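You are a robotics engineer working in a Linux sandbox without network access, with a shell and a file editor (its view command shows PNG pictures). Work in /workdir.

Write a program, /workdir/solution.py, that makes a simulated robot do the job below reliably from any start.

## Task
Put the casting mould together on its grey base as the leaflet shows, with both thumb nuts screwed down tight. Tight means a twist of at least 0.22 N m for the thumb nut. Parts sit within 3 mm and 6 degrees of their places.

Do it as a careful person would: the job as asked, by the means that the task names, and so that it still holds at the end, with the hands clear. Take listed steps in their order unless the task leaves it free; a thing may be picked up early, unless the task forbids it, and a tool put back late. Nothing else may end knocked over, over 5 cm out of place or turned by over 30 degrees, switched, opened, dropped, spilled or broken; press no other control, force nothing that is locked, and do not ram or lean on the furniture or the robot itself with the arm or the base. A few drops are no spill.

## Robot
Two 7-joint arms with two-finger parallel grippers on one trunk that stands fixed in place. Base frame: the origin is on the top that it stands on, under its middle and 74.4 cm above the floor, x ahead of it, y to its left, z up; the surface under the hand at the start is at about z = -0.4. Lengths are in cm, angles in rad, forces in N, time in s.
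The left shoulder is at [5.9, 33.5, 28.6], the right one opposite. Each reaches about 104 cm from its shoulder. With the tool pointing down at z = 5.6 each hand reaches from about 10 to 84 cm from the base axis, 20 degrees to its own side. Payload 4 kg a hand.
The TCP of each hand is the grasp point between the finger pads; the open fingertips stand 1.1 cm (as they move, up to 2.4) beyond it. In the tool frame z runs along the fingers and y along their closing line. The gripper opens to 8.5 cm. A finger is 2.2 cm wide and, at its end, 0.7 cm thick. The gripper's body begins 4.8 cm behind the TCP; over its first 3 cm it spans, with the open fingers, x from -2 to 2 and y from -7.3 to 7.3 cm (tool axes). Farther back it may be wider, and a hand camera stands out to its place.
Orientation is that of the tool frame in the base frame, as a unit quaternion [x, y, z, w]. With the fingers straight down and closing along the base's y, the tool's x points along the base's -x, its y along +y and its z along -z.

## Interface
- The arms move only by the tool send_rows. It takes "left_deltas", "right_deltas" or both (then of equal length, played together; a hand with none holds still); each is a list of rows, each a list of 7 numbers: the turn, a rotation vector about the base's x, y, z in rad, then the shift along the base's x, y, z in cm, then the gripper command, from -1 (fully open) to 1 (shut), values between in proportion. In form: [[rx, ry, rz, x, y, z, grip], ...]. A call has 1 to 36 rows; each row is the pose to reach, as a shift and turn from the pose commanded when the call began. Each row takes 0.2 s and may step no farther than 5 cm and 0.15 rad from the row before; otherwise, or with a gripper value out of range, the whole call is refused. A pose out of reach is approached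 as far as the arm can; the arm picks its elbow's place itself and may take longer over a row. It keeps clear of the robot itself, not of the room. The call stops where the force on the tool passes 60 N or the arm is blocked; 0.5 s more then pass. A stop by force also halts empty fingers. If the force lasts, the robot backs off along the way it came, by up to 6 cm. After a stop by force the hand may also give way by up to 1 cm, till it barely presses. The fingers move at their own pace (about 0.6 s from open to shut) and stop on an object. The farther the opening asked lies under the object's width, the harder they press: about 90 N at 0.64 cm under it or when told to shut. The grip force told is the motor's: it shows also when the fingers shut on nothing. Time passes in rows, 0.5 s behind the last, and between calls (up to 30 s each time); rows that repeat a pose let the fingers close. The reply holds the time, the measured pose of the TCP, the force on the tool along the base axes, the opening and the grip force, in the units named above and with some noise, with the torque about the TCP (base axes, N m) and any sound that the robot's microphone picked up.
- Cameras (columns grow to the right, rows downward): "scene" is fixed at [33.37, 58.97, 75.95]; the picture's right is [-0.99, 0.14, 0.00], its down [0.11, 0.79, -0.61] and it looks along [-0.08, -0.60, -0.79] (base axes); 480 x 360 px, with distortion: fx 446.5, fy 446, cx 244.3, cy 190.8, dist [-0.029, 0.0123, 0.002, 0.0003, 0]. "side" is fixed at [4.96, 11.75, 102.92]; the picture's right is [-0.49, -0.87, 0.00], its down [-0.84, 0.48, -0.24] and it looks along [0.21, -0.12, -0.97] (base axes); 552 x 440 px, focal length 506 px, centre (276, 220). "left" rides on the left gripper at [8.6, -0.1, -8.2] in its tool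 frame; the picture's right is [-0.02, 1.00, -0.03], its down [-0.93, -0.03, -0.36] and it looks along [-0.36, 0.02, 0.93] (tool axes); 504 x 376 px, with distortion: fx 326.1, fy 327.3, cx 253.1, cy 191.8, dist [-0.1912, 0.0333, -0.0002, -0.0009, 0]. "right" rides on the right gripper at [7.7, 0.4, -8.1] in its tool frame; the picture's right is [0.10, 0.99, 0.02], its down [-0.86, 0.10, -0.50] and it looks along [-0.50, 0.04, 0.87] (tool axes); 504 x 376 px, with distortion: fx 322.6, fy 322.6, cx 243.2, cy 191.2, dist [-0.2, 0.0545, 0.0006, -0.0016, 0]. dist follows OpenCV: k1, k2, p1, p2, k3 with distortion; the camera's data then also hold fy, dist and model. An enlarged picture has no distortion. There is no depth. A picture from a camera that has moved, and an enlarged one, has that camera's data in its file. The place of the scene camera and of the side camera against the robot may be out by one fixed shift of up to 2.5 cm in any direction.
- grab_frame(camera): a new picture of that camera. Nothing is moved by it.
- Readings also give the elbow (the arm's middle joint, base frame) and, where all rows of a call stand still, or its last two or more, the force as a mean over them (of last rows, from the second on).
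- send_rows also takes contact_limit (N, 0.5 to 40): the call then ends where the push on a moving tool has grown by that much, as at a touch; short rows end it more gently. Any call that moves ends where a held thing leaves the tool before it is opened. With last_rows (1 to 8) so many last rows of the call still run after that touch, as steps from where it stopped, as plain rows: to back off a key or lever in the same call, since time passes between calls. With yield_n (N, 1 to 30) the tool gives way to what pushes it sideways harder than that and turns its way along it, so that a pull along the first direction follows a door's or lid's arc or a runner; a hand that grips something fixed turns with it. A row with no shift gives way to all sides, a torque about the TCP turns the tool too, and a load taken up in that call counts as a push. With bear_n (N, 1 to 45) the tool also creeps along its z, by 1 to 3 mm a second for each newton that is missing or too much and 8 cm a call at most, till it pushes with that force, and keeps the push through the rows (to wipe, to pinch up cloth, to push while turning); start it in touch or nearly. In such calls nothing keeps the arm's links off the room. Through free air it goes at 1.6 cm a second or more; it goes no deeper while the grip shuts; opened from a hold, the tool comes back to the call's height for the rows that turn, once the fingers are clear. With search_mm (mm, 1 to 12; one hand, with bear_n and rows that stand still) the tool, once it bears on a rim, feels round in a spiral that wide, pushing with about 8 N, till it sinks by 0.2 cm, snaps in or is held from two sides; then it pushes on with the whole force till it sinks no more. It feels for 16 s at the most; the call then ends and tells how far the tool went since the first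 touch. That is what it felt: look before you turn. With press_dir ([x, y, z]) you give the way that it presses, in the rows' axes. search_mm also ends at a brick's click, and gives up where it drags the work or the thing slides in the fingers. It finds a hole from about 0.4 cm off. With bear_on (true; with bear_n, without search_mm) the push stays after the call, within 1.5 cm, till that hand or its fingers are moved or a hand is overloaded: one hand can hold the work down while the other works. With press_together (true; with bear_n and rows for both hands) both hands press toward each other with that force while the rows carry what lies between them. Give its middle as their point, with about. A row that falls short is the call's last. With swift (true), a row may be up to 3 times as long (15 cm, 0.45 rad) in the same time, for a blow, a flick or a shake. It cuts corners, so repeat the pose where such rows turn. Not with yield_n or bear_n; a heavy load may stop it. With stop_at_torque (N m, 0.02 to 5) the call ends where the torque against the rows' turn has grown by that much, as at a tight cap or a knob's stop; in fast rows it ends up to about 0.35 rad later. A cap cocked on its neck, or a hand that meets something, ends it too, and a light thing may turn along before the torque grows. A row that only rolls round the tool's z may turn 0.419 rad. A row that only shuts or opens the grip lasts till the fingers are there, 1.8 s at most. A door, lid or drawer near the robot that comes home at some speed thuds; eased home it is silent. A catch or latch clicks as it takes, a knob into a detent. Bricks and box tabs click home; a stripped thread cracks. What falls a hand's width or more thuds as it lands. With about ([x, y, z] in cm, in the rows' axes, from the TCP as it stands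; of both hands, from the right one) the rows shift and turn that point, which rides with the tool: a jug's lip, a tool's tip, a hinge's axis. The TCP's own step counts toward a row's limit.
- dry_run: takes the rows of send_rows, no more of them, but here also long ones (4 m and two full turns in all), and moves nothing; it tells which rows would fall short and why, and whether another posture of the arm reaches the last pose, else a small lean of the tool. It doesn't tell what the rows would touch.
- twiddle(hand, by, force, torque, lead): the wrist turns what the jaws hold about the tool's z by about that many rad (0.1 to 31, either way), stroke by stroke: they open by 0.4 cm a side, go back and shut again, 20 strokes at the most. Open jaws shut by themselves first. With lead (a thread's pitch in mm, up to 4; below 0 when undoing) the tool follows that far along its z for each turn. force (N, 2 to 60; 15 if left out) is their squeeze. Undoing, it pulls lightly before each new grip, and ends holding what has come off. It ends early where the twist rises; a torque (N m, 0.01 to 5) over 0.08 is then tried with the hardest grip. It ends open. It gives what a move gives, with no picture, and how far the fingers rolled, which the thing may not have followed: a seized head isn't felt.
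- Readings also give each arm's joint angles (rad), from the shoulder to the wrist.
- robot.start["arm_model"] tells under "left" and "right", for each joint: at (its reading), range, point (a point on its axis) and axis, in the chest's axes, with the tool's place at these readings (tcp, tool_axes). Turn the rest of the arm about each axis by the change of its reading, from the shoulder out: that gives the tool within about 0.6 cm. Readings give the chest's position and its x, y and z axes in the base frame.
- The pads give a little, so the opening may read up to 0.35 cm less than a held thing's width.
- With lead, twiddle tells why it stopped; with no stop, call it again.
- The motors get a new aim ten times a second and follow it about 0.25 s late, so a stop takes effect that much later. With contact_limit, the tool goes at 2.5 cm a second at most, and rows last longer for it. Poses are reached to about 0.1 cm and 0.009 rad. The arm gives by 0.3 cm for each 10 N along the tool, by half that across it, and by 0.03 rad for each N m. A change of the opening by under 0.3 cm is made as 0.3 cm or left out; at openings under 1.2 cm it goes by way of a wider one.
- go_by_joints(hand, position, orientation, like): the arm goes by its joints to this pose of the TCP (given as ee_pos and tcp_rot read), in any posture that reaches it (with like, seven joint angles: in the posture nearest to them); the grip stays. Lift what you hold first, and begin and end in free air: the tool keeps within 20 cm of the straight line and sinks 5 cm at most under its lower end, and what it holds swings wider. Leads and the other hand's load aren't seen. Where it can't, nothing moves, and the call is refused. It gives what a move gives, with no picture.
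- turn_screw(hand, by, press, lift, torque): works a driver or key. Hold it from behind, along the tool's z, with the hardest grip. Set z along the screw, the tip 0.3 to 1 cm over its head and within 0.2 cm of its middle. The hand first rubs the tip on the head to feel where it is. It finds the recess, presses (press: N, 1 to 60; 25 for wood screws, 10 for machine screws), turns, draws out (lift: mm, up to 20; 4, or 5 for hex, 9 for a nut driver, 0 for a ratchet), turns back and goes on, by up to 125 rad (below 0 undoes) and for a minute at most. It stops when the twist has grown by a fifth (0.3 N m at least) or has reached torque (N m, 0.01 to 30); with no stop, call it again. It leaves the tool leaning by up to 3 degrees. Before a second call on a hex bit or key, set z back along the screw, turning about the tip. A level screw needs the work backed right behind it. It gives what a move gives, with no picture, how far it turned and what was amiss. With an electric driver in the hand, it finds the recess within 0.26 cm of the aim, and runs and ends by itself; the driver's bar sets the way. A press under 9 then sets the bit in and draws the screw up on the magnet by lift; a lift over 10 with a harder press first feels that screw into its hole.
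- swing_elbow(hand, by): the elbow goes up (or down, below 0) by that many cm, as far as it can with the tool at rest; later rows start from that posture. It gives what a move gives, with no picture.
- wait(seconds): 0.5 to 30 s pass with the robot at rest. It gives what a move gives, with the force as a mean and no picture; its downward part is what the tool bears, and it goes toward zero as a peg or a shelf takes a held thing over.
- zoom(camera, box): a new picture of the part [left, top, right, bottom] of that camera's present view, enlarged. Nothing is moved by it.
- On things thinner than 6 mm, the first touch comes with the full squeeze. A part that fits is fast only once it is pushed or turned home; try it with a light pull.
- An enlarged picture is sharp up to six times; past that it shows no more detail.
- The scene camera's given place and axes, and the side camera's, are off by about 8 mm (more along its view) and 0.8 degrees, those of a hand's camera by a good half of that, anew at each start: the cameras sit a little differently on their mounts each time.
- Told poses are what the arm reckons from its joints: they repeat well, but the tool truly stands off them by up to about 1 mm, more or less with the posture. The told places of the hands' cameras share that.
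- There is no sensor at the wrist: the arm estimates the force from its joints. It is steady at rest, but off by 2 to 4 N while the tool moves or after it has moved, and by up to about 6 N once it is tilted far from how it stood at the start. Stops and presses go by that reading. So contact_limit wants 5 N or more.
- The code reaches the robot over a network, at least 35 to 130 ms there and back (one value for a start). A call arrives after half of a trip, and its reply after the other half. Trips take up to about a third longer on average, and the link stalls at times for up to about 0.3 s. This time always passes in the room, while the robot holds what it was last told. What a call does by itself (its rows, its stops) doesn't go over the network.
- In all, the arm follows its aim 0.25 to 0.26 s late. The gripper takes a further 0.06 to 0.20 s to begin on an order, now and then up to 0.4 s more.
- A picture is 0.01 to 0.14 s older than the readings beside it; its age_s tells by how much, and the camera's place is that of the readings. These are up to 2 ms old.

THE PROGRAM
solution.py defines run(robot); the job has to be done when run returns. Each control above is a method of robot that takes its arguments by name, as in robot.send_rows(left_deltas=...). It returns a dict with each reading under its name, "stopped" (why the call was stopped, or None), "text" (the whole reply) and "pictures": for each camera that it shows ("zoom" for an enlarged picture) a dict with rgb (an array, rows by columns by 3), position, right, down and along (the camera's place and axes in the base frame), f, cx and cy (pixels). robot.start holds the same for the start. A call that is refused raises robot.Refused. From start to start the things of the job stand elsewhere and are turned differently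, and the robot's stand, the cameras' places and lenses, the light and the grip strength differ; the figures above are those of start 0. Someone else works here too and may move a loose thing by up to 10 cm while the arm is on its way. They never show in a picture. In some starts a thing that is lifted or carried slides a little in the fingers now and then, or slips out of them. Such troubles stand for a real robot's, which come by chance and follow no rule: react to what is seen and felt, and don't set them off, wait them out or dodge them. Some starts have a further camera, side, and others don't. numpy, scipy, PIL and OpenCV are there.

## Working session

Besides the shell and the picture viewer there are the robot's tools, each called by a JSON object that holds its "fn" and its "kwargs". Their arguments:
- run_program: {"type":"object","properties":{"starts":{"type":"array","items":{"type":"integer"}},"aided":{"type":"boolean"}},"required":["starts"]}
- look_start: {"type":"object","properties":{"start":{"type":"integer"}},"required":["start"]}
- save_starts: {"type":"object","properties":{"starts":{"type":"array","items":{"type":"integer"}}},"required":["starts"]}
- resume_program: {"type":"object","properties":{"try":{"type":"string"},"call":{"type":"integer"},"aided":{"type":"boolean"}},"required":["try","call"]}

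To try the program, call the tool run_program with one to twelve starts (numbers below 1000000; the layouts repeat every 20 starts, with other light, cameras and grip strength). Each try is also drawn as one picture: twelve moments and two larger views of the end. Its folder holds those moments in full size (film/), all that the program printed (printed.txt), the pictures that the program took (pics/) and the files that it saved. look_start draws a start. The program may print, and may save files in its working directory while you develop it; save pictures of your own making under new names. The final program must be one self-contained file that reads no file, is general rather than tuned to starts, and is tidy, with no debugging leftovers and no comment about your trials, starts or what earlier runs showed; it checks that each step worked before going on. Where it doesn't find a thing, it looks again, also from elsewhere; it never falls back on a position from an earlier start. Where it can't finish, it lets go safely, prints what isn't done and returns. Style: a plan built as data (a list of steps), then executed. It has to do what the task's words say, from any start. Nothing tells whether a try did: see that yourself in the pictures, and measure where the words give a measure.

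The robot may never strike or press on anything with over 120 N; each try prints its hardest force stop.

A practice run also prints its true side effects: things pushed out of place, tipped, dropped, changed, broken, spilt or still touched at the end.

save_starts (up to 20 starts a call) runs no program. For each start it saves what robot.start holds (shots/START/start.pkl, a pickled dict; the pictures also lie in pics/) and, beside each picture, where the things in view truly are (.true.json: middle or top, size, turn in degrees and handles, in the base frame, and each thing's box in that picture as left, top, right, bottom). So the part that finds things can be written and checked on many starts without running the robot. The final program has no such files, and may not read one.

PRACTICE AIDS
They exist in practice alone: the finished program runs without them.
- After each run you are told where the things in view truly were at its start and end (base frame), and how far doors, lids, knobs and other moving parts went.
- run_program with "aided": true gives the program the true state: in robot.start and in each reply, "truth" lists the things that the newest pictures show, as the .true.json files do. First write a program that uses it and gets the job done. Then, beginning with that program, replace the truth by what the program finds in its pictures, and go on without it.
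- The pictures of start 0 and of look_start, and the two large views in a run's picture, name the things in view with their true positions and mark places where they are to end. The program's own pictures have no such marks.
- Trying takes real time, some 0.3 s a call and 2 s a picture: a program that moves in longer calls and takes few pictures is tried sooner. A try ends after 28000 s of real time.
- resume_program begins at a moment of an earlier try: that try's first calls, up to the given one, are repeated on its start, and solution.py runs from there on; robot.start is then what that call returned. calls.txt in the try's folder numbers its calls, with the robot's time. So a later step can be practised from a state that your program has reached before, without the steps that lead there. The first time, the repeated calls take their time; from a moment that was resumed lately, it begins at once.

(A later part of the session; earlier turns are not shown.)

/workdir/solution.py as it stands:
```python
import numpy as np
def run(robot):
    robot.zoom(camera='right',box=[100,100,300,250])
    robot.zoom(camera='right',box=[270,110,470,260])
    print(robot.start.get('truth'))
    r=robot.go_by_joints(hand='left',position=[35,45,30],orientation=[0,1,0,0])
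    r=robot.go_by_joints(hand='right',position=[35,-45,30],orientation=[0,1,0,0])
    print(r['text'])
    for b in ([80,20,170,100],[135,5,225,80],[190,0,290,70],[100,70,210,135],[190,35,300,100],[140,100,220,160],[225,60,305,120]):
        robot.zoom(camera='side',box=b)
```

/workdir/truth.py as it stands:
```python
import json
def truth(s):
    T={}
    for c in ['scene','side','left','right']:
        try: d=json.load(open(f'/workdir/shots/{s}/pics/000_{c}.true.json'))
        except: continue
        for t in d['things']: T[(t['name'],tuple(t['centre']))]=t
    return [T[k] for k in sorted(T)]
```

{"fn": "run_program", "kwargs": {"starts": [0], "aided": true}}

```text
start 0: the program ran to its end; ended at 10 s after 11 calls; force stops 0; side effects: none; picture: runs/002_start0/film.png
truly, at the start (base frame, cm): mould base middle [29.0, 7.9, 3.9], turned -84.0 degrees; round core middle [43.8, -4.0, 0.7], turned 135.0 degrees; corner post middle [24.9, -46.3, 2.5], turned 35.0 degrees; square core middle [31.2, -39.7, 0.7], turned -107.0 degrees; corner post middle [44.0, -13.3, 2.5], turned 122.0 degrees; square core middle [35.8, -6.3, 0.7], turned 2.0 degrees; corner post middle [19.6, -43.9, 2.5], turned 98.0 degrees; round core middle [45.4, 10.4, 0.7], turned 158.0 degrees; corner post middle [14.2, -0.3, 2.5], turned 147.0 degrees; mould wall middle [23.6, 32.0, 2.7], turned 75.0 degrees; mould wall middle [26.8, 31.1, 2.7], turned 75.0 degrees; mould wall middle [30.0, 30.3, 2.7], turned 75.0 degrees; mould wall middle [33.2, 29.4, 2.7], turned 75.0 degrees; blue divider middle [39.7, 27.6, 2.7], turned 75.0 degrees; yellow divider middle [36.4, 28.5, 2.7], turned 75.0 degrees; pouring collar middle [22.2, -21.3, 0.1], turned -76.0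 degrees
truly, at the end (base frame, cm): mould base middle [29.0, 7.9, 3.9], turned -84.0 degrees; round core middle [43.8, -4.0, 0.7], turned 135.0 degrees; corner post middle [24.9, -46.3, 2.5], turned 35.0 degrees; square core middle [31.2, -39.7, 0.7], turned -107.0 degrees; corner post middle [44.0, -13.3, 2.5], turned 122.0 degrees; square core middle [35.8, -6.3, 0.7], turned 2.0 degrees; corner post middle [19.6, -43.9, 2.5], turned 98.0 degrees; round core middle [45.4, 10.4, 0.7], turned 158.0 degrees; corner post middle [14.2, -0.3, 2.5], turned 147.0 degrees; mould wall middle [23.6, 32.0, 2.7], turned 75.0 degrees; mould wall middle [26.8, 31.1, 2.7], turned 75.0 degrees; mould wall middle [30.0, 30.3, 2.7], turned 75.0 degrees; mould wall middle [33.2, 29.4, 2.7], turned 75.0 degrees; blue divider middle [39.7, 27.6, 2.7], turned 75.0 degrees; yellow divider middle [36.4, 28.5, 2.7], turned 75.0 degrees; pouring collar middle [22.2, -21.3, 0.1], turned -76.0 degrees
name': 'corner post', 'centre': [44.0, -13.3, 2.5], 'size': [1.9, 1.9, 5.7], 'yaw': 122.0, 'tilt': 0, 'foot_top_z': [-0.4, 5.4]}, {'name': 'square core', 'centre': [35.8, -6.3, 0.7], 'size': [3.3, 3.3, 2.0], 'yaw': 2.0, 'tilt': 0, 'foot_top_z': [-0.4, 1.7]}, {'name': 'corner post', 'centre': [19.6, -43.9, 2.5], 'size': [1.9, 1.9, 5.7], 'yaw': 98.0, 'tilt': 0, 'foot_top_z': [-0.4, 5.4]}, {'name': 'round core', 'centre': [45.4, 10.4, 0.7], 'size': [3.7, 3.7, 2.0], 'yaw': 158.0, 'tilt': 0, 'foot_top_z': [-0.4, 1.7]}, {'name': 'corner post', 'centre': [14.2, -0.3, 2.5], 'size': [1.9, 1.9, 5.7], 'yaw': 147.0, 'tilt': 0, 'foot_top_z': [-0.4, 5.4]}, {'name': 'mould wall', 'centre': [23.6, 32.0, 2.7], 'size': [10.3, 0.5, 4.6], 'yaw': 75.0, 'tilt': 0, 'foot_top_z': [0.4, 5.0]}, {'name': 'mould wall',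 'centre': [26.8, 31.1, 2.7], 'size': [10.3, 0.5, 4.6], 'yaw': 75.0, 'tilt': 0, 'foot_top_z': [0.4, 5.0]}, {'name': 'mould wall', 'centre': [30.0, 30.3, 2.7], 'size': [10.3, 0.5, 4.6], 'yaw': 75.0, 'tilt': 0, 'foot_top_z': [0.4, 5.0]}, {'name': 'mould wall', 'centre': [33.2, 29.4, 2.7], 'size': [10.3, 0.5, 4.6], 'yaw': 75.0, 'tilt': 0, 'foot_top_z': [0.4, 5.0]}, {'name': 'blue divider', 'centre': [39.7, 27.6, 2.7], 'size': [13.0, 0.5, 4.6], 'yaw': 75.0, 'tilt': 0, 'foot_top_z': [0.4, 5.0]}, {'name': 'yellow divider', 'centre': [36.4, 28.5, 2.7], 'size': [13.0, 0.5, 4.6], 'yaw': 75.0, 'tilt': 0, 'foot_top_z': [0.4, 5.0]}, {'name': 'pouring collar', 'centre': [22.2, -21.3, 0.1], 'size': [20.0, 13.5, 0.9], 'yaw': -76.0, 'tilt': 0, 'foot_top_z': [-0.4, 0.6]}]
t: 9.9
left_ee_pos: [35.02, 45.0, 30.04]
left_tcp_rot: [0.0, 1.0, 0.001, 0.0]
left_contact_force: [2.5, 0.7, -0.5]
left_ft_torque: [-0.21, 0.24, -0.15]
left_width: 8.52
left_grasp_force: 0.0
left_joint angles: [1.655, -0.813, 1.14, 1.874, 0.726, 1.656, 2.543]
left_elbow: [9.41, 63.01, 57.91]
right_ee_pos: [35.32, -37.33, 44.08]
right_tcp_rot: [0.052, 0.981, -0.089, 0.165]
right_contact_force: [-0.3, -0.2, -2.5]
right_ft_torque: [0.01, -0.01, 0.13]
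right_width: 8.52
right_grasp_force: 0.1
right_joint angles: [1.058, -0.393, 0.55, 1.742, 0.531, 1.543, 2.548]
right_elbow: [-1.19, -47.1, 67.63]
the right upper arm leant on something, up to 83 N
chest position: [-0.0, 0.0, 28.59]
chest axes: [[1.0, 0.0, 0.0], [0.0, 1.0, 0.0], [0.0, 0.0, 1.0]]
hardest press of base, trunk or arm so far: 64 N
stops so far: 1
stopped (right hand): the arm was blocked (upper arm on something outside); the commanded pose is now the measured one
```

View /workdir/runs/002_start0/film.png

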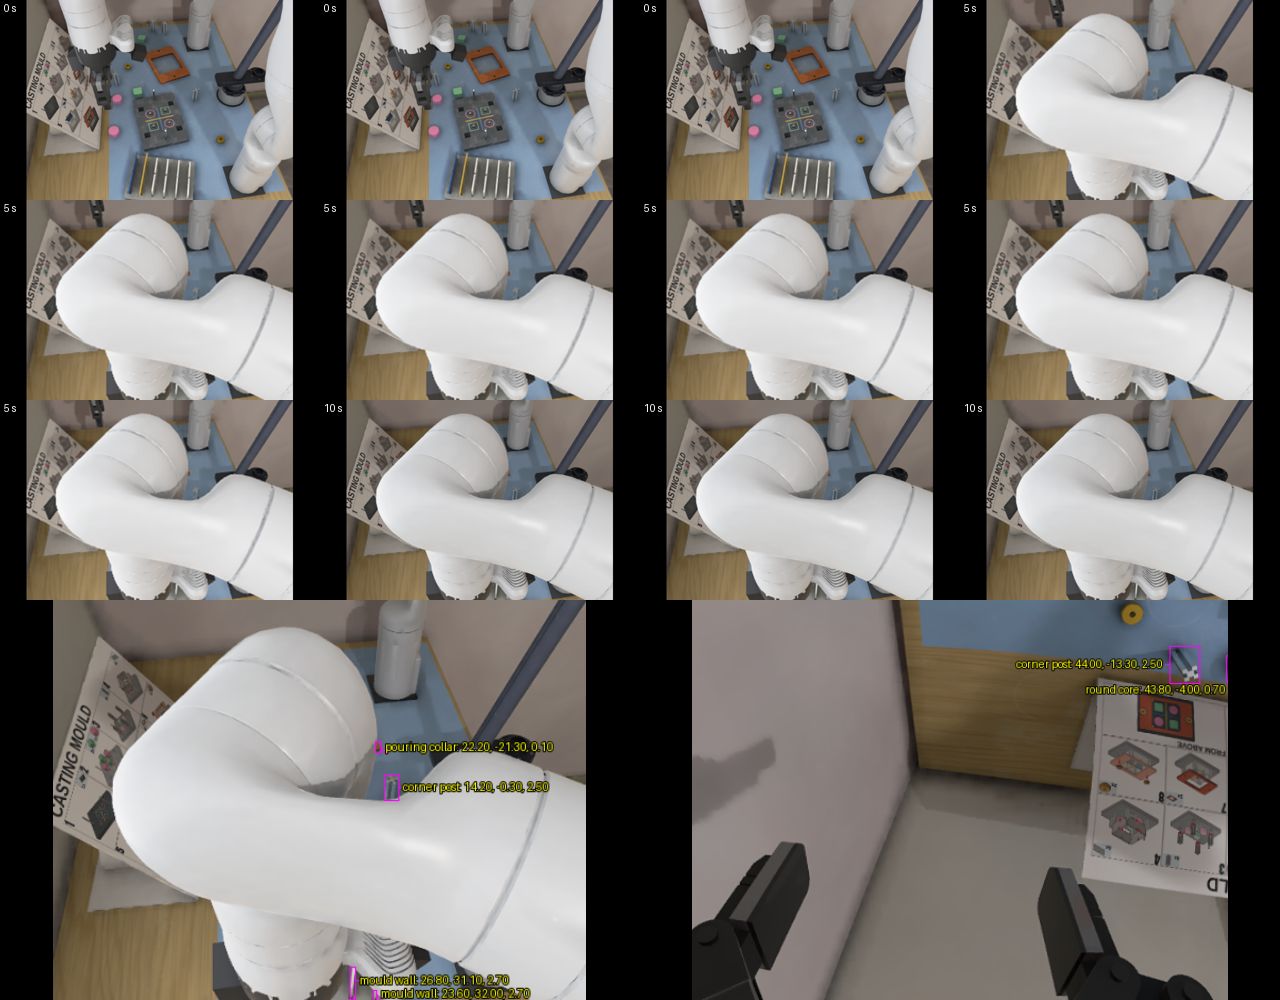

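```bash
cd /workdir; ls runs/002_start0 runs/002_start0/*/; cat runs/002_start0/calls.txt; cat runs/002_start0/pics/*1_zoom.json | head -3; python3 -c "
from PIL import Image;import glob
for f in sorted(glob.glob('runs/002_start0/pics/*.png')+glob.glob('runs/002_start0/film/*')): print(f,Image.open(f).size)"
```

```text
runs/002_start0:
calls.txt
film
film.png
pics
printed.txt
solution.py

runs/002_start0/film/:
00_0s.png
01_0s.png
02_0s.png
03_5s.png
04_5s.png
05_5s.png
06_5s.png
07_5s.png
08_5s.png
09_10s.png
10_10s.png
11_10s.png

runs/002_start0/pics/:
000_left.json
000_left.png
000_right.json
000_right.png
000_scene.json
000_scene.png
000_side.json
000_side.png
001_zoom.json
001_zoom.png
002_zoom.json
002_zoom.png
006_zoom.json
006_zoom.png
007_zoom.json
007_zoom.png
008_zoom.json
008_zoom.png
009_zoom.json
009_zoom.png
010_zoom.json
010_zoom.png
011_zoom.json
011_zoom.png
012_zoom.json
012_zoom.png
1 0.1 s zoom
2 0.1 s zoom
3 5.5 s go_by_joints
4 9.9 s go_by_joints
5 10.0 s zoom
6 10.1 s zoom
7 10.1 s zoom
8 10.2 s zoom
9 10.3 s zoom
10 10.3 s zoom
11 10.4 s zoom
{"position": [36.32, -12.72, 39.15], "right": [-0.1021, 0.9947, -0.0145], "down": [0.8591, 0.0955, 0.5029], "along": [0.5016, 0.0388, -0.8642], "f": 767.5, "cx": 362.9, "cy": 229.8, "age_s": 0.116}{"position": [4.96, 11.75, 102.92], "right": [-0.4929, -0.8701, 0.0], "down": [-0.8444, 0.4783, -0.2412], "along": [0.2099, -0.1189, -0.9705], "f": 3490.2, "cx": 938.4, "cy": 841.0, "age_s": 0.127}runs/002_start0/film/00_0s.png (640, 400)
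runs/002_start0/film/01_0s.png (640, 400)
runs/002_start0/film/02_0s.png (640, 400)
runs/002_start0/film/03_5s.png (640, 400)
runs/002_start0/film/04_5s.png (640, 400)
runs/002_start0/film/05_5s.png (640, 400)
runs/002_start0/film/06_5s.png (640, 400)
runs/002_start0/film/07_5s.png (640, 400)
runs/002_start0/film/08_5s.png (640, 400)
runs/002_start0/film/09_10s.png (640, 400)
runs/002_start0/film/10_10s.png (640, 400)
runs/002_start0/film/11_10s.png (640, 400)
runs/002_start0/pics/000_left.png (504, 376)
runs/002_start0/pics/000_right.png (504, 376)
runs/002_start0/pics/000_scene.png (480, 360)
runs/002_start0/pics/000_side.png (552, 440)
runs/002_start0/pics/001_zoom.png (504, 376)
runs/002_start0/pics/002_zoom.png (504, 376)
runs/002_start0/pics/006_zoom.png (552, 440)
runs/002_start0/pics/007_zoom.png (552, 440)
runs/002_start0/pics/008_zoom.png (552, 440)
runs/002_start0/pics/009_zoom.png (552, 440)
runs/002_start0/pics/010_zoom.png (552, 440)
runs/002_start0/pics/011_zoom.png (552, 440)
runs/002_start0/pics/012_zoom.png (552, 440)
```

```bash
cd /workdir; cat > mont.py <<'E'
import sys
from PIL import Image
def mont(fs,out,n=3,sc=1.0):
    ims=[Image.open(f).convert('RGB') if isinstance(f,str) else Image.fromarray(f) for f in fs]
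    ims=[im.resize((int(im.width*sc),int(im.height*sc)),Image.LANCZOS) for im in ims]
    w=max(i.width for i in ims);h=max(i.height for i in ims)
    M=Image.new('RGB',(w*n,h*((len(ims)+n-1)//n)))
    for i,im in enumerate(ims): M.paste(im,(i%n*w,i//n*h))
    M.save(out)
if __name__=='__main__':
    mont(sys.argv[4:],sys.argv[1],int(sys.argv[2]),float(sys.argv[3]))
E
python3 mont.py v/a.png 3 1 runs/002_start0/pics/*zoom.png
```

```text
(no output)
```

View /workdir/v/a.png

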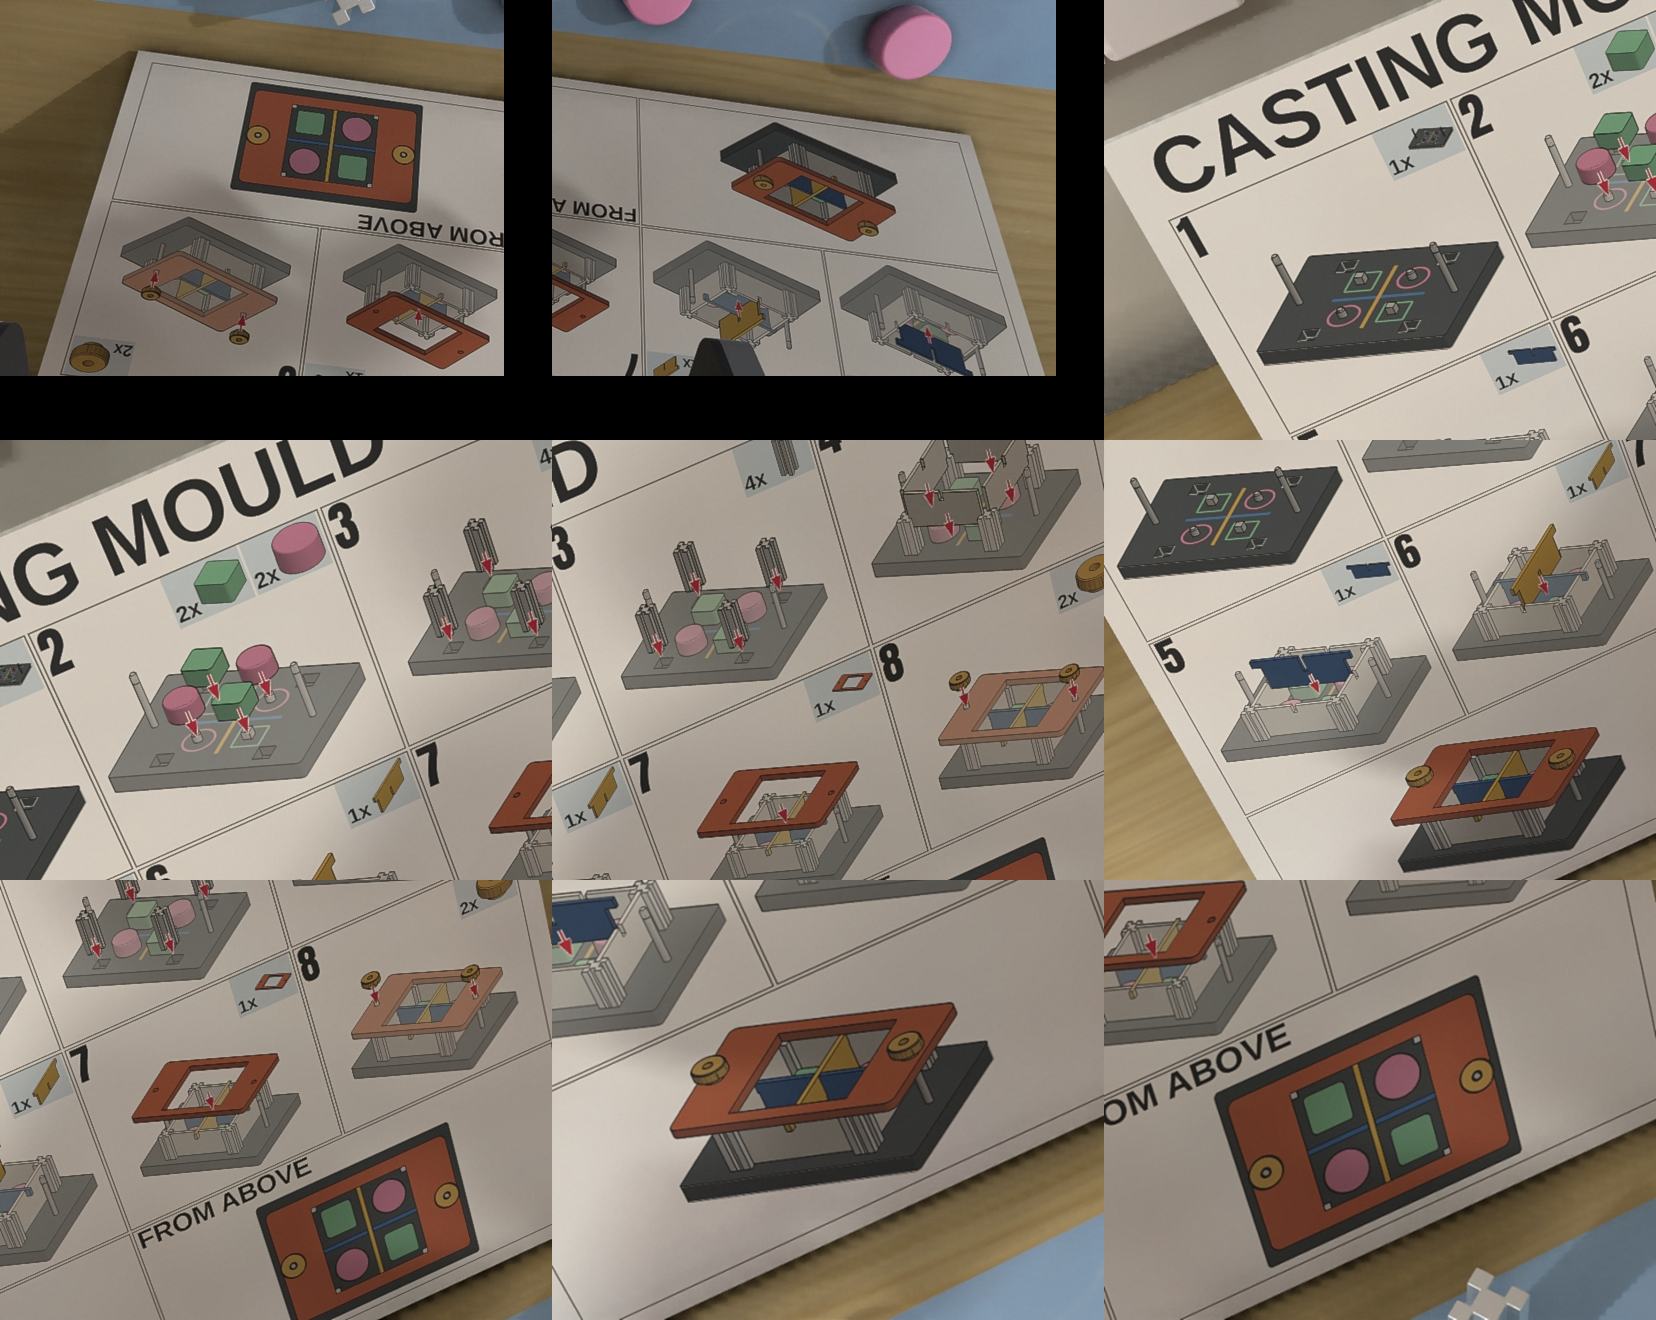

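{"fn": "save_starts", "kwargs": {"starts": [20,21,22,23,24,25,26,27,28,29,30,31,32,33,34,35,36,37,38,39]}}

```text
shots/20: start.pkl, pics/000_scene.true.json, pics/000_right.true.json, pics/000_left.true.json, pics/000_side.true.json
shots/21: start.pkl, pics/000_scene.true.json, pics/000_right.true.json, pics/000_left.true.json, pics/000_side.true.json
shots/22: start.pkl, pics/000_scene.true.json, pics/000_right.true.json, pics/000_left.true.json, pics/000_side.true.json
shots/23: start.pkl, pics/000_scene.true.json, pics/000_right.true.json, pics/000_left.true.json, pics/000_side.true.json
shots/24: start.pkl, pics/000_scene.true.json, pics/000_right.true.json, pics/000_left.true.json, pics/000_side.true.json
shots/25: start.pkl, pics/000_scene.true.json, pics/000_right.true.json, pics/000_left.true.json, pics/000_side.true.json
shots/26: start.pkl, pics/000_scene.true.json, pics/000_right.true.json, pics/000_left.true.json, pics/000_side.true.json
shots/27: start.pkl, pics/000_scene.true.json, pics/000_right.true.json, pics/000_left.true.json, pics/000_side.true.json
shots/28: start.pkl, pics/000_scene.true.json, pics/000_right.true.json, pics/000_left.true.json, pics/000_side.true.json
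shots/29: start.pkl, pics/000_scene.true.json, pics/000_right.true.json, pics/000_left.true.json, pics/000_side.true.json
shots/30: start.pkl, pics/000_scene.true.json, pics/000_right.true.json, pics/000_left.true.json, pics/000_side.true.json
shots/31: start.pkl, pics/000_scene.true.json, pics/000_right.true.json, pics/000_left.true.json, pics/000_side.true.json
shots/32: start.pkl, pics/000_scene.true.json, pics/000_right.true.json, pics/000_left.true.json, pics/000_side.true.json
shots/33: start.pkl, pics/000_scene.true.json, pics/000_right.true.json, pics/000_left.true.json, pics/000_side.true.json
shots/34: start.pkl, pics/000_scene.true.json, pics/000_right.true.json, pics/000_left.true.json, pics/000_side.true.json
shots/35: start.pkl, pics/000_scene.true.json, pics/000_right.true.json, pics/000_left.true.json, pics/000_side.true.json
shots/36: start.pkl, pics/000_scene.true.json, pics/000_right.true.json, pics/000_left.true.json, pics/000_side.true.json
shots/37: start.pkl, pics/000_scene.true.json, pics/000_right.true.json, pics/000_left.true.json, pics/000_side.true.json
shots/38: start.pkl, pics/000_scene.true.json, pics/000_right.true.json, pics/000_left.true.json, pics/000_side.true.json
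shots/39: start.pkl, pics/000_scene.true.json, pics/000_right.true.json, pics/000_left.true.json, pics/000_side.true.json
```

```bash
cd /workdir; cat > lay.py <<'E'
from truth import *
import sys,os
for s in map(int,sys.argv[1:]):
    T=truth(s); g=lambda n:[t for t in T if t['name']==n]
    b=g('mould base')[0]; c=g('pouring collar')[0]
    f=lambda L:' '.join('(%d,%d)'%tuple(t['centre'][:2]) for t in L)
    print(s,'k=%.3f'%(b['size'][0]/21.3),'z',b['foot_top_z'][0],'B',f([b]),int(b['yaw']),'C',f([c]),int(c['yaw']),'W',f(g('mould wall')[:1]),f(g('blue divider')),int(g('mould wall')[0]['yaw']),'P',f(g('corner post')),'R',f(g('round core')),'S',f(g('square core')),set(t['tilt'] for t in T),os.path.exists(f'shots/{s}/pics/000_side.png'))
E
python3 lay.py $(seq 20 39)
cat > lib0.py <<'E'
import numpy as np, time
from scipy.spatial.transform import Rotation as Rot
DOWN=Rot.from_quat([0,1,0,0])
def ori(yaw,tilt=0):
    return Rot.from_rotvec([0,0,np.radians(yaw)])*DOWN*Rot.from_rotvec([0,np.radians(tilt),0])
class M:
    def __init__(s,robot):
        s.r=robot; s.last=robot.start; s.g={'left':-1,'right':-1}
    def pose(s,h): return np.array(s.last[h+'_ee_pos']),Rot.from_quat(s.last[h+'_tcp_rot'])
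    def go(s,h,p,R=None,g=None,step=4.5,**kw):
        p0,R0=s.pose(h); R=R if R is not None else R0
        if g is not None: s.g[h]=g
        d=np.array(p,float)-p0; w=(R*R0.inv()).as_rotvec()
        n=int(max(1,np.ceil(np.linalg.norm(d)/step),np.ceil(np.linalg.norm(w)/.14)))
        rows=[[*(w*(i+1)/n),*(d*(i+1)/n),s.g[h]] for i in range(n)]
        t=time.time()
        s.last=s.r.send_rows(**{h+'_deltas':[[float(x) for x in r] for r in rows]},**kw)
        print(h,np.round(p,1),'->',s.last[h+'_ee_pos'],s.last[h+'_joint angles'],s.last[h+'_elbow'],s.last['stopped'],list(s.last['pictures']),round(time.time()-t,1),s.last['t'])
        return s.last
    def zoom(s,h,P,half):
        pic=s.r.start['pictures'][h]
        p0=np.array(s.r.start[h+'_ee_pos']);R0=Rot.from_quat(s.r.start[h+'_tcp_rot'])
        p,R=s.pose(h); D=R*R0.inv()
        c=p+D.apply(pic['position']-p0); A=D.apply([pic['right'],pic['down'],pic['along']])
        v=A@(np.array(P)-c); x,y=v[:2]/v[2]; r2=x*x+y*y; k=1+pic['dist'][0]*r2+pic['dist'][1]*r2*r2
        u,w=pic['cx']+pic['f']*x*k,pic['cy']+pic['f']*y*k; hw=half/v[2]*pic['f']; hh=hw*.746
        t=time.time()
        r=s.r.zoom(camera=h,box=[max(0,u-hw),max(0,w-hh),min(503,u+hw),min(375,w+hh)])
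        print('zoom',round(time.time()-t,1),r['pictures']['zoom']['f'])
        return r
E
cat lib0.py > solution.py; cat >> solution.py <<'E'
def run(robot):
    m=M(robot)
    m.go('left',[30,8,14],ori(0))
    robot.grab_frame(camera='left')
    m.zoom('left',[29,7.9,1.2],8)
    m.zoom('left',[25,12,1.2],4)
    m.zoom('left',[28,16,5],4)
    m.go('left',[26,31,14],ori(-15,-15))
    m.zoom('left',[30,30,3],10)
    m.go('left',[38,28,14],ori(-15,-15))
    m.zoom('left',[38,28,3],7.5)
    m.go('left',[36,28,16],ori(-15,45))
    m.zoom('left',[36,28,3],7.5)
    m.go('left',[30,30,16],ori(-105,0))
    m.zoom('left',[32,30,3],12)
    m.go('left',[20,2,12],ori(-90,0))
    m.zoom('left',[14.2,-.3,3],4)
    m.go('left',[12,22,20],ori(-90,0))
    m.go('right',[36,-20,10],ori(0,0))
    robot.grab_frame(camera='right')
    m.zoom('right',[37.5,-20.5,0],3)
    m.go('right',[30,-18,20],ori(0,15))
    m.zoom('right',[22.2,-21.3,0],12)
    print(m.last['text'])
E
```

```text
20 k=1.000 z -0.4 B (29,7) -84 C (22,-21) -76 W (23,32) (39,27) 75 P (14,0) (19,-43) (24,-46) (44,-13) R (43,-4) (45,10) S (31,-39) (35,-6) {0} True
21 k=1.070 z -0.7 B (26,18) -80 C (19,-10) -77 W (16,40) (30,42) 99 P (12,-24) (32,-24) (47,-16) (51,-14) R (38,29) (42,0) S (1,19) (37,-7) {0} True
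22 k=1.042 z -0.9 B (29,8) -82 C (24,-20) -89 W (19,32) (37,32) 90 P (13,-11) (27,-40) (34,-25) (37,-17) R (1,-12) (35,-12) S (41,20) (41,10) {0} True
23 k=1.127 z -0.8 B (26,20) -84 C (29,-6) -80 W (17,42) (35,46) 104 P (13,-13) (38,8) (40,0) (47,2) R (40,30) (42,23) S (10,15) (41,-9) {0} True
24 k=1.150 z -0.5 B (26,7) -85 C (29,-19) -79 W (17,29) (36,31) 96 P (15,-9) (35,-34) (44,-10) (48,-27) R (6,8) (44,-18) S (40,12) (40,5) {0} True
25 k=1.160 z -0.2 B (22,14) -92 C (19,-13) -87 W (19,39) (38,37) 85 P (2,9) (21,-32) (34,-22) (34,8) R (37,17) (38,4) S (4,-23) (37,-3) {0} True
26 k=1.052 z 0.0 B (27,15) -83 C (20,-9) 11 W (18,43) (32,41) 81 P (15,14) (19,-35) (34,-33) (42,-23) R (39,22) (42,16) S (36,-3) (45,-16) {0} True
27 k=1.122 z -0.7 B (31,5) -85 C (30,-20) -88 W (21,30) (35,31) 95 P (5,-24) (46,-20) (47,-7) (47,-36) R (15,-1) (45,13) S (43,-13) (44,-31) {0} True
28 k=1.164 z -0.7 B (28,5) -92 C (29,-20) -87 W (22,29) (37,30) 95 P (5,-21) (33,-46) (45,-7) (47,-29) R (10,-2) (41,-16) S (44,12) (44,0) {0} True
29 k=1.028 z -0.1 B (22,12) -82 C (23,-15) -89 W (18,35) (32,35) 90 P (8,13) (11,-26) (39,-31) (42,-17) R (37,-8) (40,0) S (35,20) (35,12) {0} True
30 k=1.042 z -0.2 B (15,19) 6 C (28,-10) -89 W (18,37) (35,40) 100 P (14,-34) (35,-35) (39,-21) (41,1) R (13,-8) (33,27) S (32,-27) (38,16) {0} True
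31 k=1.005 z -0.5 B (30,11) 90 C (21,-18) 4 W (18,37) (31,37) 89 P (25,-35) (34,-11) (36,-26) (43,-29) R (17,9) (43,15) S (9,25) (45,-2) {0} True
32 k=1.099 z -0.4 B (25,11) -88 C (20,-14) -102 W (14,33) (29,34) 91 P (7,4) (29,-33) (35,-10) (42,-25) R (38,-4) (40,19) S (7,-19) (40,37) {0} True
33 k=1.094 z -0.2 B (25,13) -87 C (24,-14) -83 W (14,36) (29,37) 93 P (33,-28) (36,-2) (45,-6) (46,-15) R (8,15) (37,16) S (40,7) (42,-24) {0} True
34 k=1.099 z -0.3 B (26,11) -78 C (28,-16) -79 W (15,35) (30,36) 96 P (3,13) (12,-4) (37,-33) (40,-37) R (36,23) (40,-13) S (12,4) (40,43) {0} True
35 k=1.094 z -0.8 B (23,12) -90 C (21,-12) -94 W (15,37) (33,37) 91 P (1,-17) (11,-2) (25,-36) (32,-18) R (21,-28) (38,-26) S (3,15) (36,3) {0} True
36 k=1.094 z -0.4 B (28,17) -92 C (28,-8) -88 W (18,40) (36,38) 84 P (6,-16) (13,-7) (15,-27) (47,-14) R (7,14) (43,9) S (7,-10) (40,-6) {0} True
37 k=1.052 z 0.0 B (24,10) -6 C (26,-12) -96 W (18,35) (32,32) 79 P (2,8) (13,-21) (27,-32) (38,-7) R (39,-2) (45,17) S (33,-29) (40,10) {0} True
38 k=1.103 z -0.9 B (26,7) -90 C (26,-20) -73 W (16,29) (35,31) 95 P (12,-2) (13,-9) (16,-29) (41,-8) R (16,-43) (38,-12) S (43,-42) (45,-16) {0} True
39 k=1.070 z -0.6 B (23,8) 78 C (19,-17) -101 W (27,33) (41,31) 80 P (17,-31) (35,-1) (36,-27) (41,-34) R (42,18) (47,5) S (35,6) (42,-1) {0} True
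```

{"fn": "run_program", "kwargs": {"starts": [0]}}

```text
start 0: the program ran to its end; ended at 21 s after 21 calls; force stops 0; side effects: none; picture: runs/004_start0/film.png
truly, at the start (base frame, cm): mould base middle [29.0, 7.9, 3.9], turned -84.0 degrees; round core middle [43.8, -4.0, 0.7], turned 135.0 degrees; corner post middle [24.9, -46.3, 2.5], turned 35.0 degrees; square core middle [31.2, -39.7, 0.7], turned -107.0 degrees; corner post middle [44.0, -13.3, 2.5], turned 122.0 degrees; square core middle [35.8, -6.3, 0.7], turned 2.0 degrees; corner post middle [19.6, -43.9, 2.5], turned 98.0 degrees; round core middle [45.4, 10.4, 0.7], turned 158.0 degrees; corner post middle [14.2, -0.3, 2.5], turned 147.0 degrees; mould wall middle [23.6, 32.0, 2.7], turned 75.0 degrees; mould wall middle [26.8, 31.1, 2.7], turned 75.0 degrees; mould wall middle [30.0, 30.3, 2.7], turned 75.0 degrees; mould wall middle [33.2, 29.4, 2.7], turned 75.0 degrees; blue divider middle [39.7, 27.6, 2.7], turned 75.0 degrees; yellow divider middle [36.4, 28.5, 2.7], turned 75.0 degrees; pouring collar middle [22.2, -21.3, 0.1], turned -76.0 degrees
truly, at the end (base frame, cm): mould base middle [29.0, 7.9, 3.9], turned -84.0 degrees; round core middle [43.8, -4.0, 0.7], turned 135.0 degrees; corner post middle [24.9, -46.3, 2.5], turned 35.0 degrees; square core middle [31.2, -39.7, 0.7], turned -107.0 degrees; corner post middle [44.0, -13.3, 2.5], turned 122.0 degrees; square core middle [35.8, -6.3, 0.7], turned 2.0 degrees; corner post middle [19.6, -43.9, 2.5], turned 98.0 degrees; round core middle [45.4, 10.4, 0.7], turned 158.0 degrees; corner post middle [14.2, -0.3, 2.5], turned 147.0 degrees; mould wall middle [23.6, 32.0, 2.7],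 turned 75.0 degrees; mould wall middle [26.8, 31.1, 2.7], turned 75.0 degrees; mould wall middle [30.0, 30.3, 2.7], turned 75.0 degrees; mould wall middle [33.2, 29.4, 2.7], turned 75.0 degrees; blue divider middle [39.7, 27.6, 2.7], turned 75.0 degrees; yellow divider middle [36.4, 28.5, 2.7], turned 75.0 degrees; pouring collar middle [22.2, -21.3, 0.1], turned -76.0 degrees
left [30  8 14] -> [30.05, 7.99, 13.97] [0.3, 0.419, -0.66, 2.061, 0.367, 0.78, 1.955] [22.2, 28.69, 67.2] None [] 0.8 1.8
zoom 0.4 668.7
zoom 0.4 1237.8
zoom 0.4 1028.0
left [26 31 14] -> [27.18, 24.51, 14.14] [-0.949, 0.255, -1.545, 2.532, 0.675, 0.517, 2.175] [10.93, 41.78, 69.5] None [] 1.6 5.8
zoom 0.6 454.6
left [38 28 14] -> [38.0, 27.96, 13.92] [-0.84, 0.45, -1.239, 2.353, 0.932, 0.557, 2.306] [17.18, 46.89, 66.7] None [] 0.5 7.0
zoom 0.3 620.0
left [36 28 16] -> [36.02, 28.04, 16.05] [-0.316, 1.002, -0.986, 1.534, 0.473, 1.763, 2.583] [39.2, 44.71, 51.7] None [] 0.9 9.2
zoom 0.5 693.5
left [30 30 16] -> [30.02, 30.01, 16.0] [-0.579, 1.433, -2.269, 2.325, 0.965, 1.955, 3.06] [40.01, 57.11, 34.82] None [] 1.4 12.4
zoom 0.6 426.3
left [20  2 12] -> [19.92, 1.99, 11.99] [0.304, 1.225, -1.738, 2.094, 1.185, 1.534, 2.288] [43.99, 22.41, 43.4] None [] 0.9 14.6
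zoom 0.4 1133.1
left [12 22 20] -> [12.5, 20.88, 19.6] [-0.024, 0.962, -2.334, 2.464, 0.644, 1.482, 2.065] [40.22, 35.39, 53.02] None [] 0.8 16.6
right [ 36 -20  10] -> [36.09, -20.01, 10.05] [0.028, 0.44, -0.49, 2.175, 0.365, 0.602, 2.36] [23.69, -33.08, 66.78] None [] 1.1 19.2
zoom 0.3 1671.7
right [ 30 -18  20] -> [29.97, -18.02, 20.03] [-0.068, 0.319, -0.641, 1.967, 0.059, 1.138, 2.541] [18.81, -34.52, 68.69] None [] 0.5 20.6
zoom 0.3 517.5
t: 20.6
left_ee_pos: [12.5, 20.87, 19.6]
left_tcp_rot: [0.706, 0.708, 0.0, 0.001]
left_contact_force: [1.9, 1.4, -0.3]
left_ft_torque: [-0.29, 0.03, 0.01]
left_width: 8.52
left_grasp_force: 0.0
left_joint angles: [-0.023, 0.965, -2.33, 2.463, 0.644, 1.484, 2.066]
left_elbow: [40.3, 35.4, 52.9]
right_ee_pos: [29.97, -18.02, 20.03]
right_tcp_rot: [0.001, 0.992, -0.002, -0.128]
right_contact_force: [0.0, -0.6, -0.3]
right_ft_torque: [0.09, 0.17, -0.07]
right_width: 8.52
right_grasp_force: 0.1
right_joint angles: [-0.068, 0.319, -0.641, 1.967, 0.059, 1.138, 2.541]
right_elbow: [18.81, -34.52, 68.69]
right joints allow a turn about the tool's z of: [5.934, -1.92]
chest position: [-0.0, 0.0, 28.59]
chest axes: [[1.0, 0.0, 0.0], [0.0, 1.0, 0.0], [0.0, 0.0, 1.0]]
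```

```bash
cd /workdir; ls runs/004_start0/pics/*.png; python3 mont.py v/a.png 3 1.2 $(ls runs/004_start0/pics/*.png | grep -v 000_)
```

```text
runs/004_start0/pics/000_left.png
runs/004_start0/pics/000_right.png
runs/004_start0/pics/000_scene.png
runs/004_start0/pics/000_side.png
runs/004_start0/pics/002_left.png
runs/004_start0/pics/003_zoom.png
runs/004_start0/pics/004_zoom.png
runs/004_start0/pics/005_zoom.png
runs/004_start0/pics/008_zoom.png
runs/004_start0/pics/010_zoom.png
runs/004_start0/pics/012_zoom.png
runs/004_start0/pics/015_zoom.png
runs/004_start0/pics/017_zoom.png
runs/004_start0/pics/021_right.png
runs/004_start0/pics/022_zoom.png
runs/004_start0/pics/024_zoom.png
```

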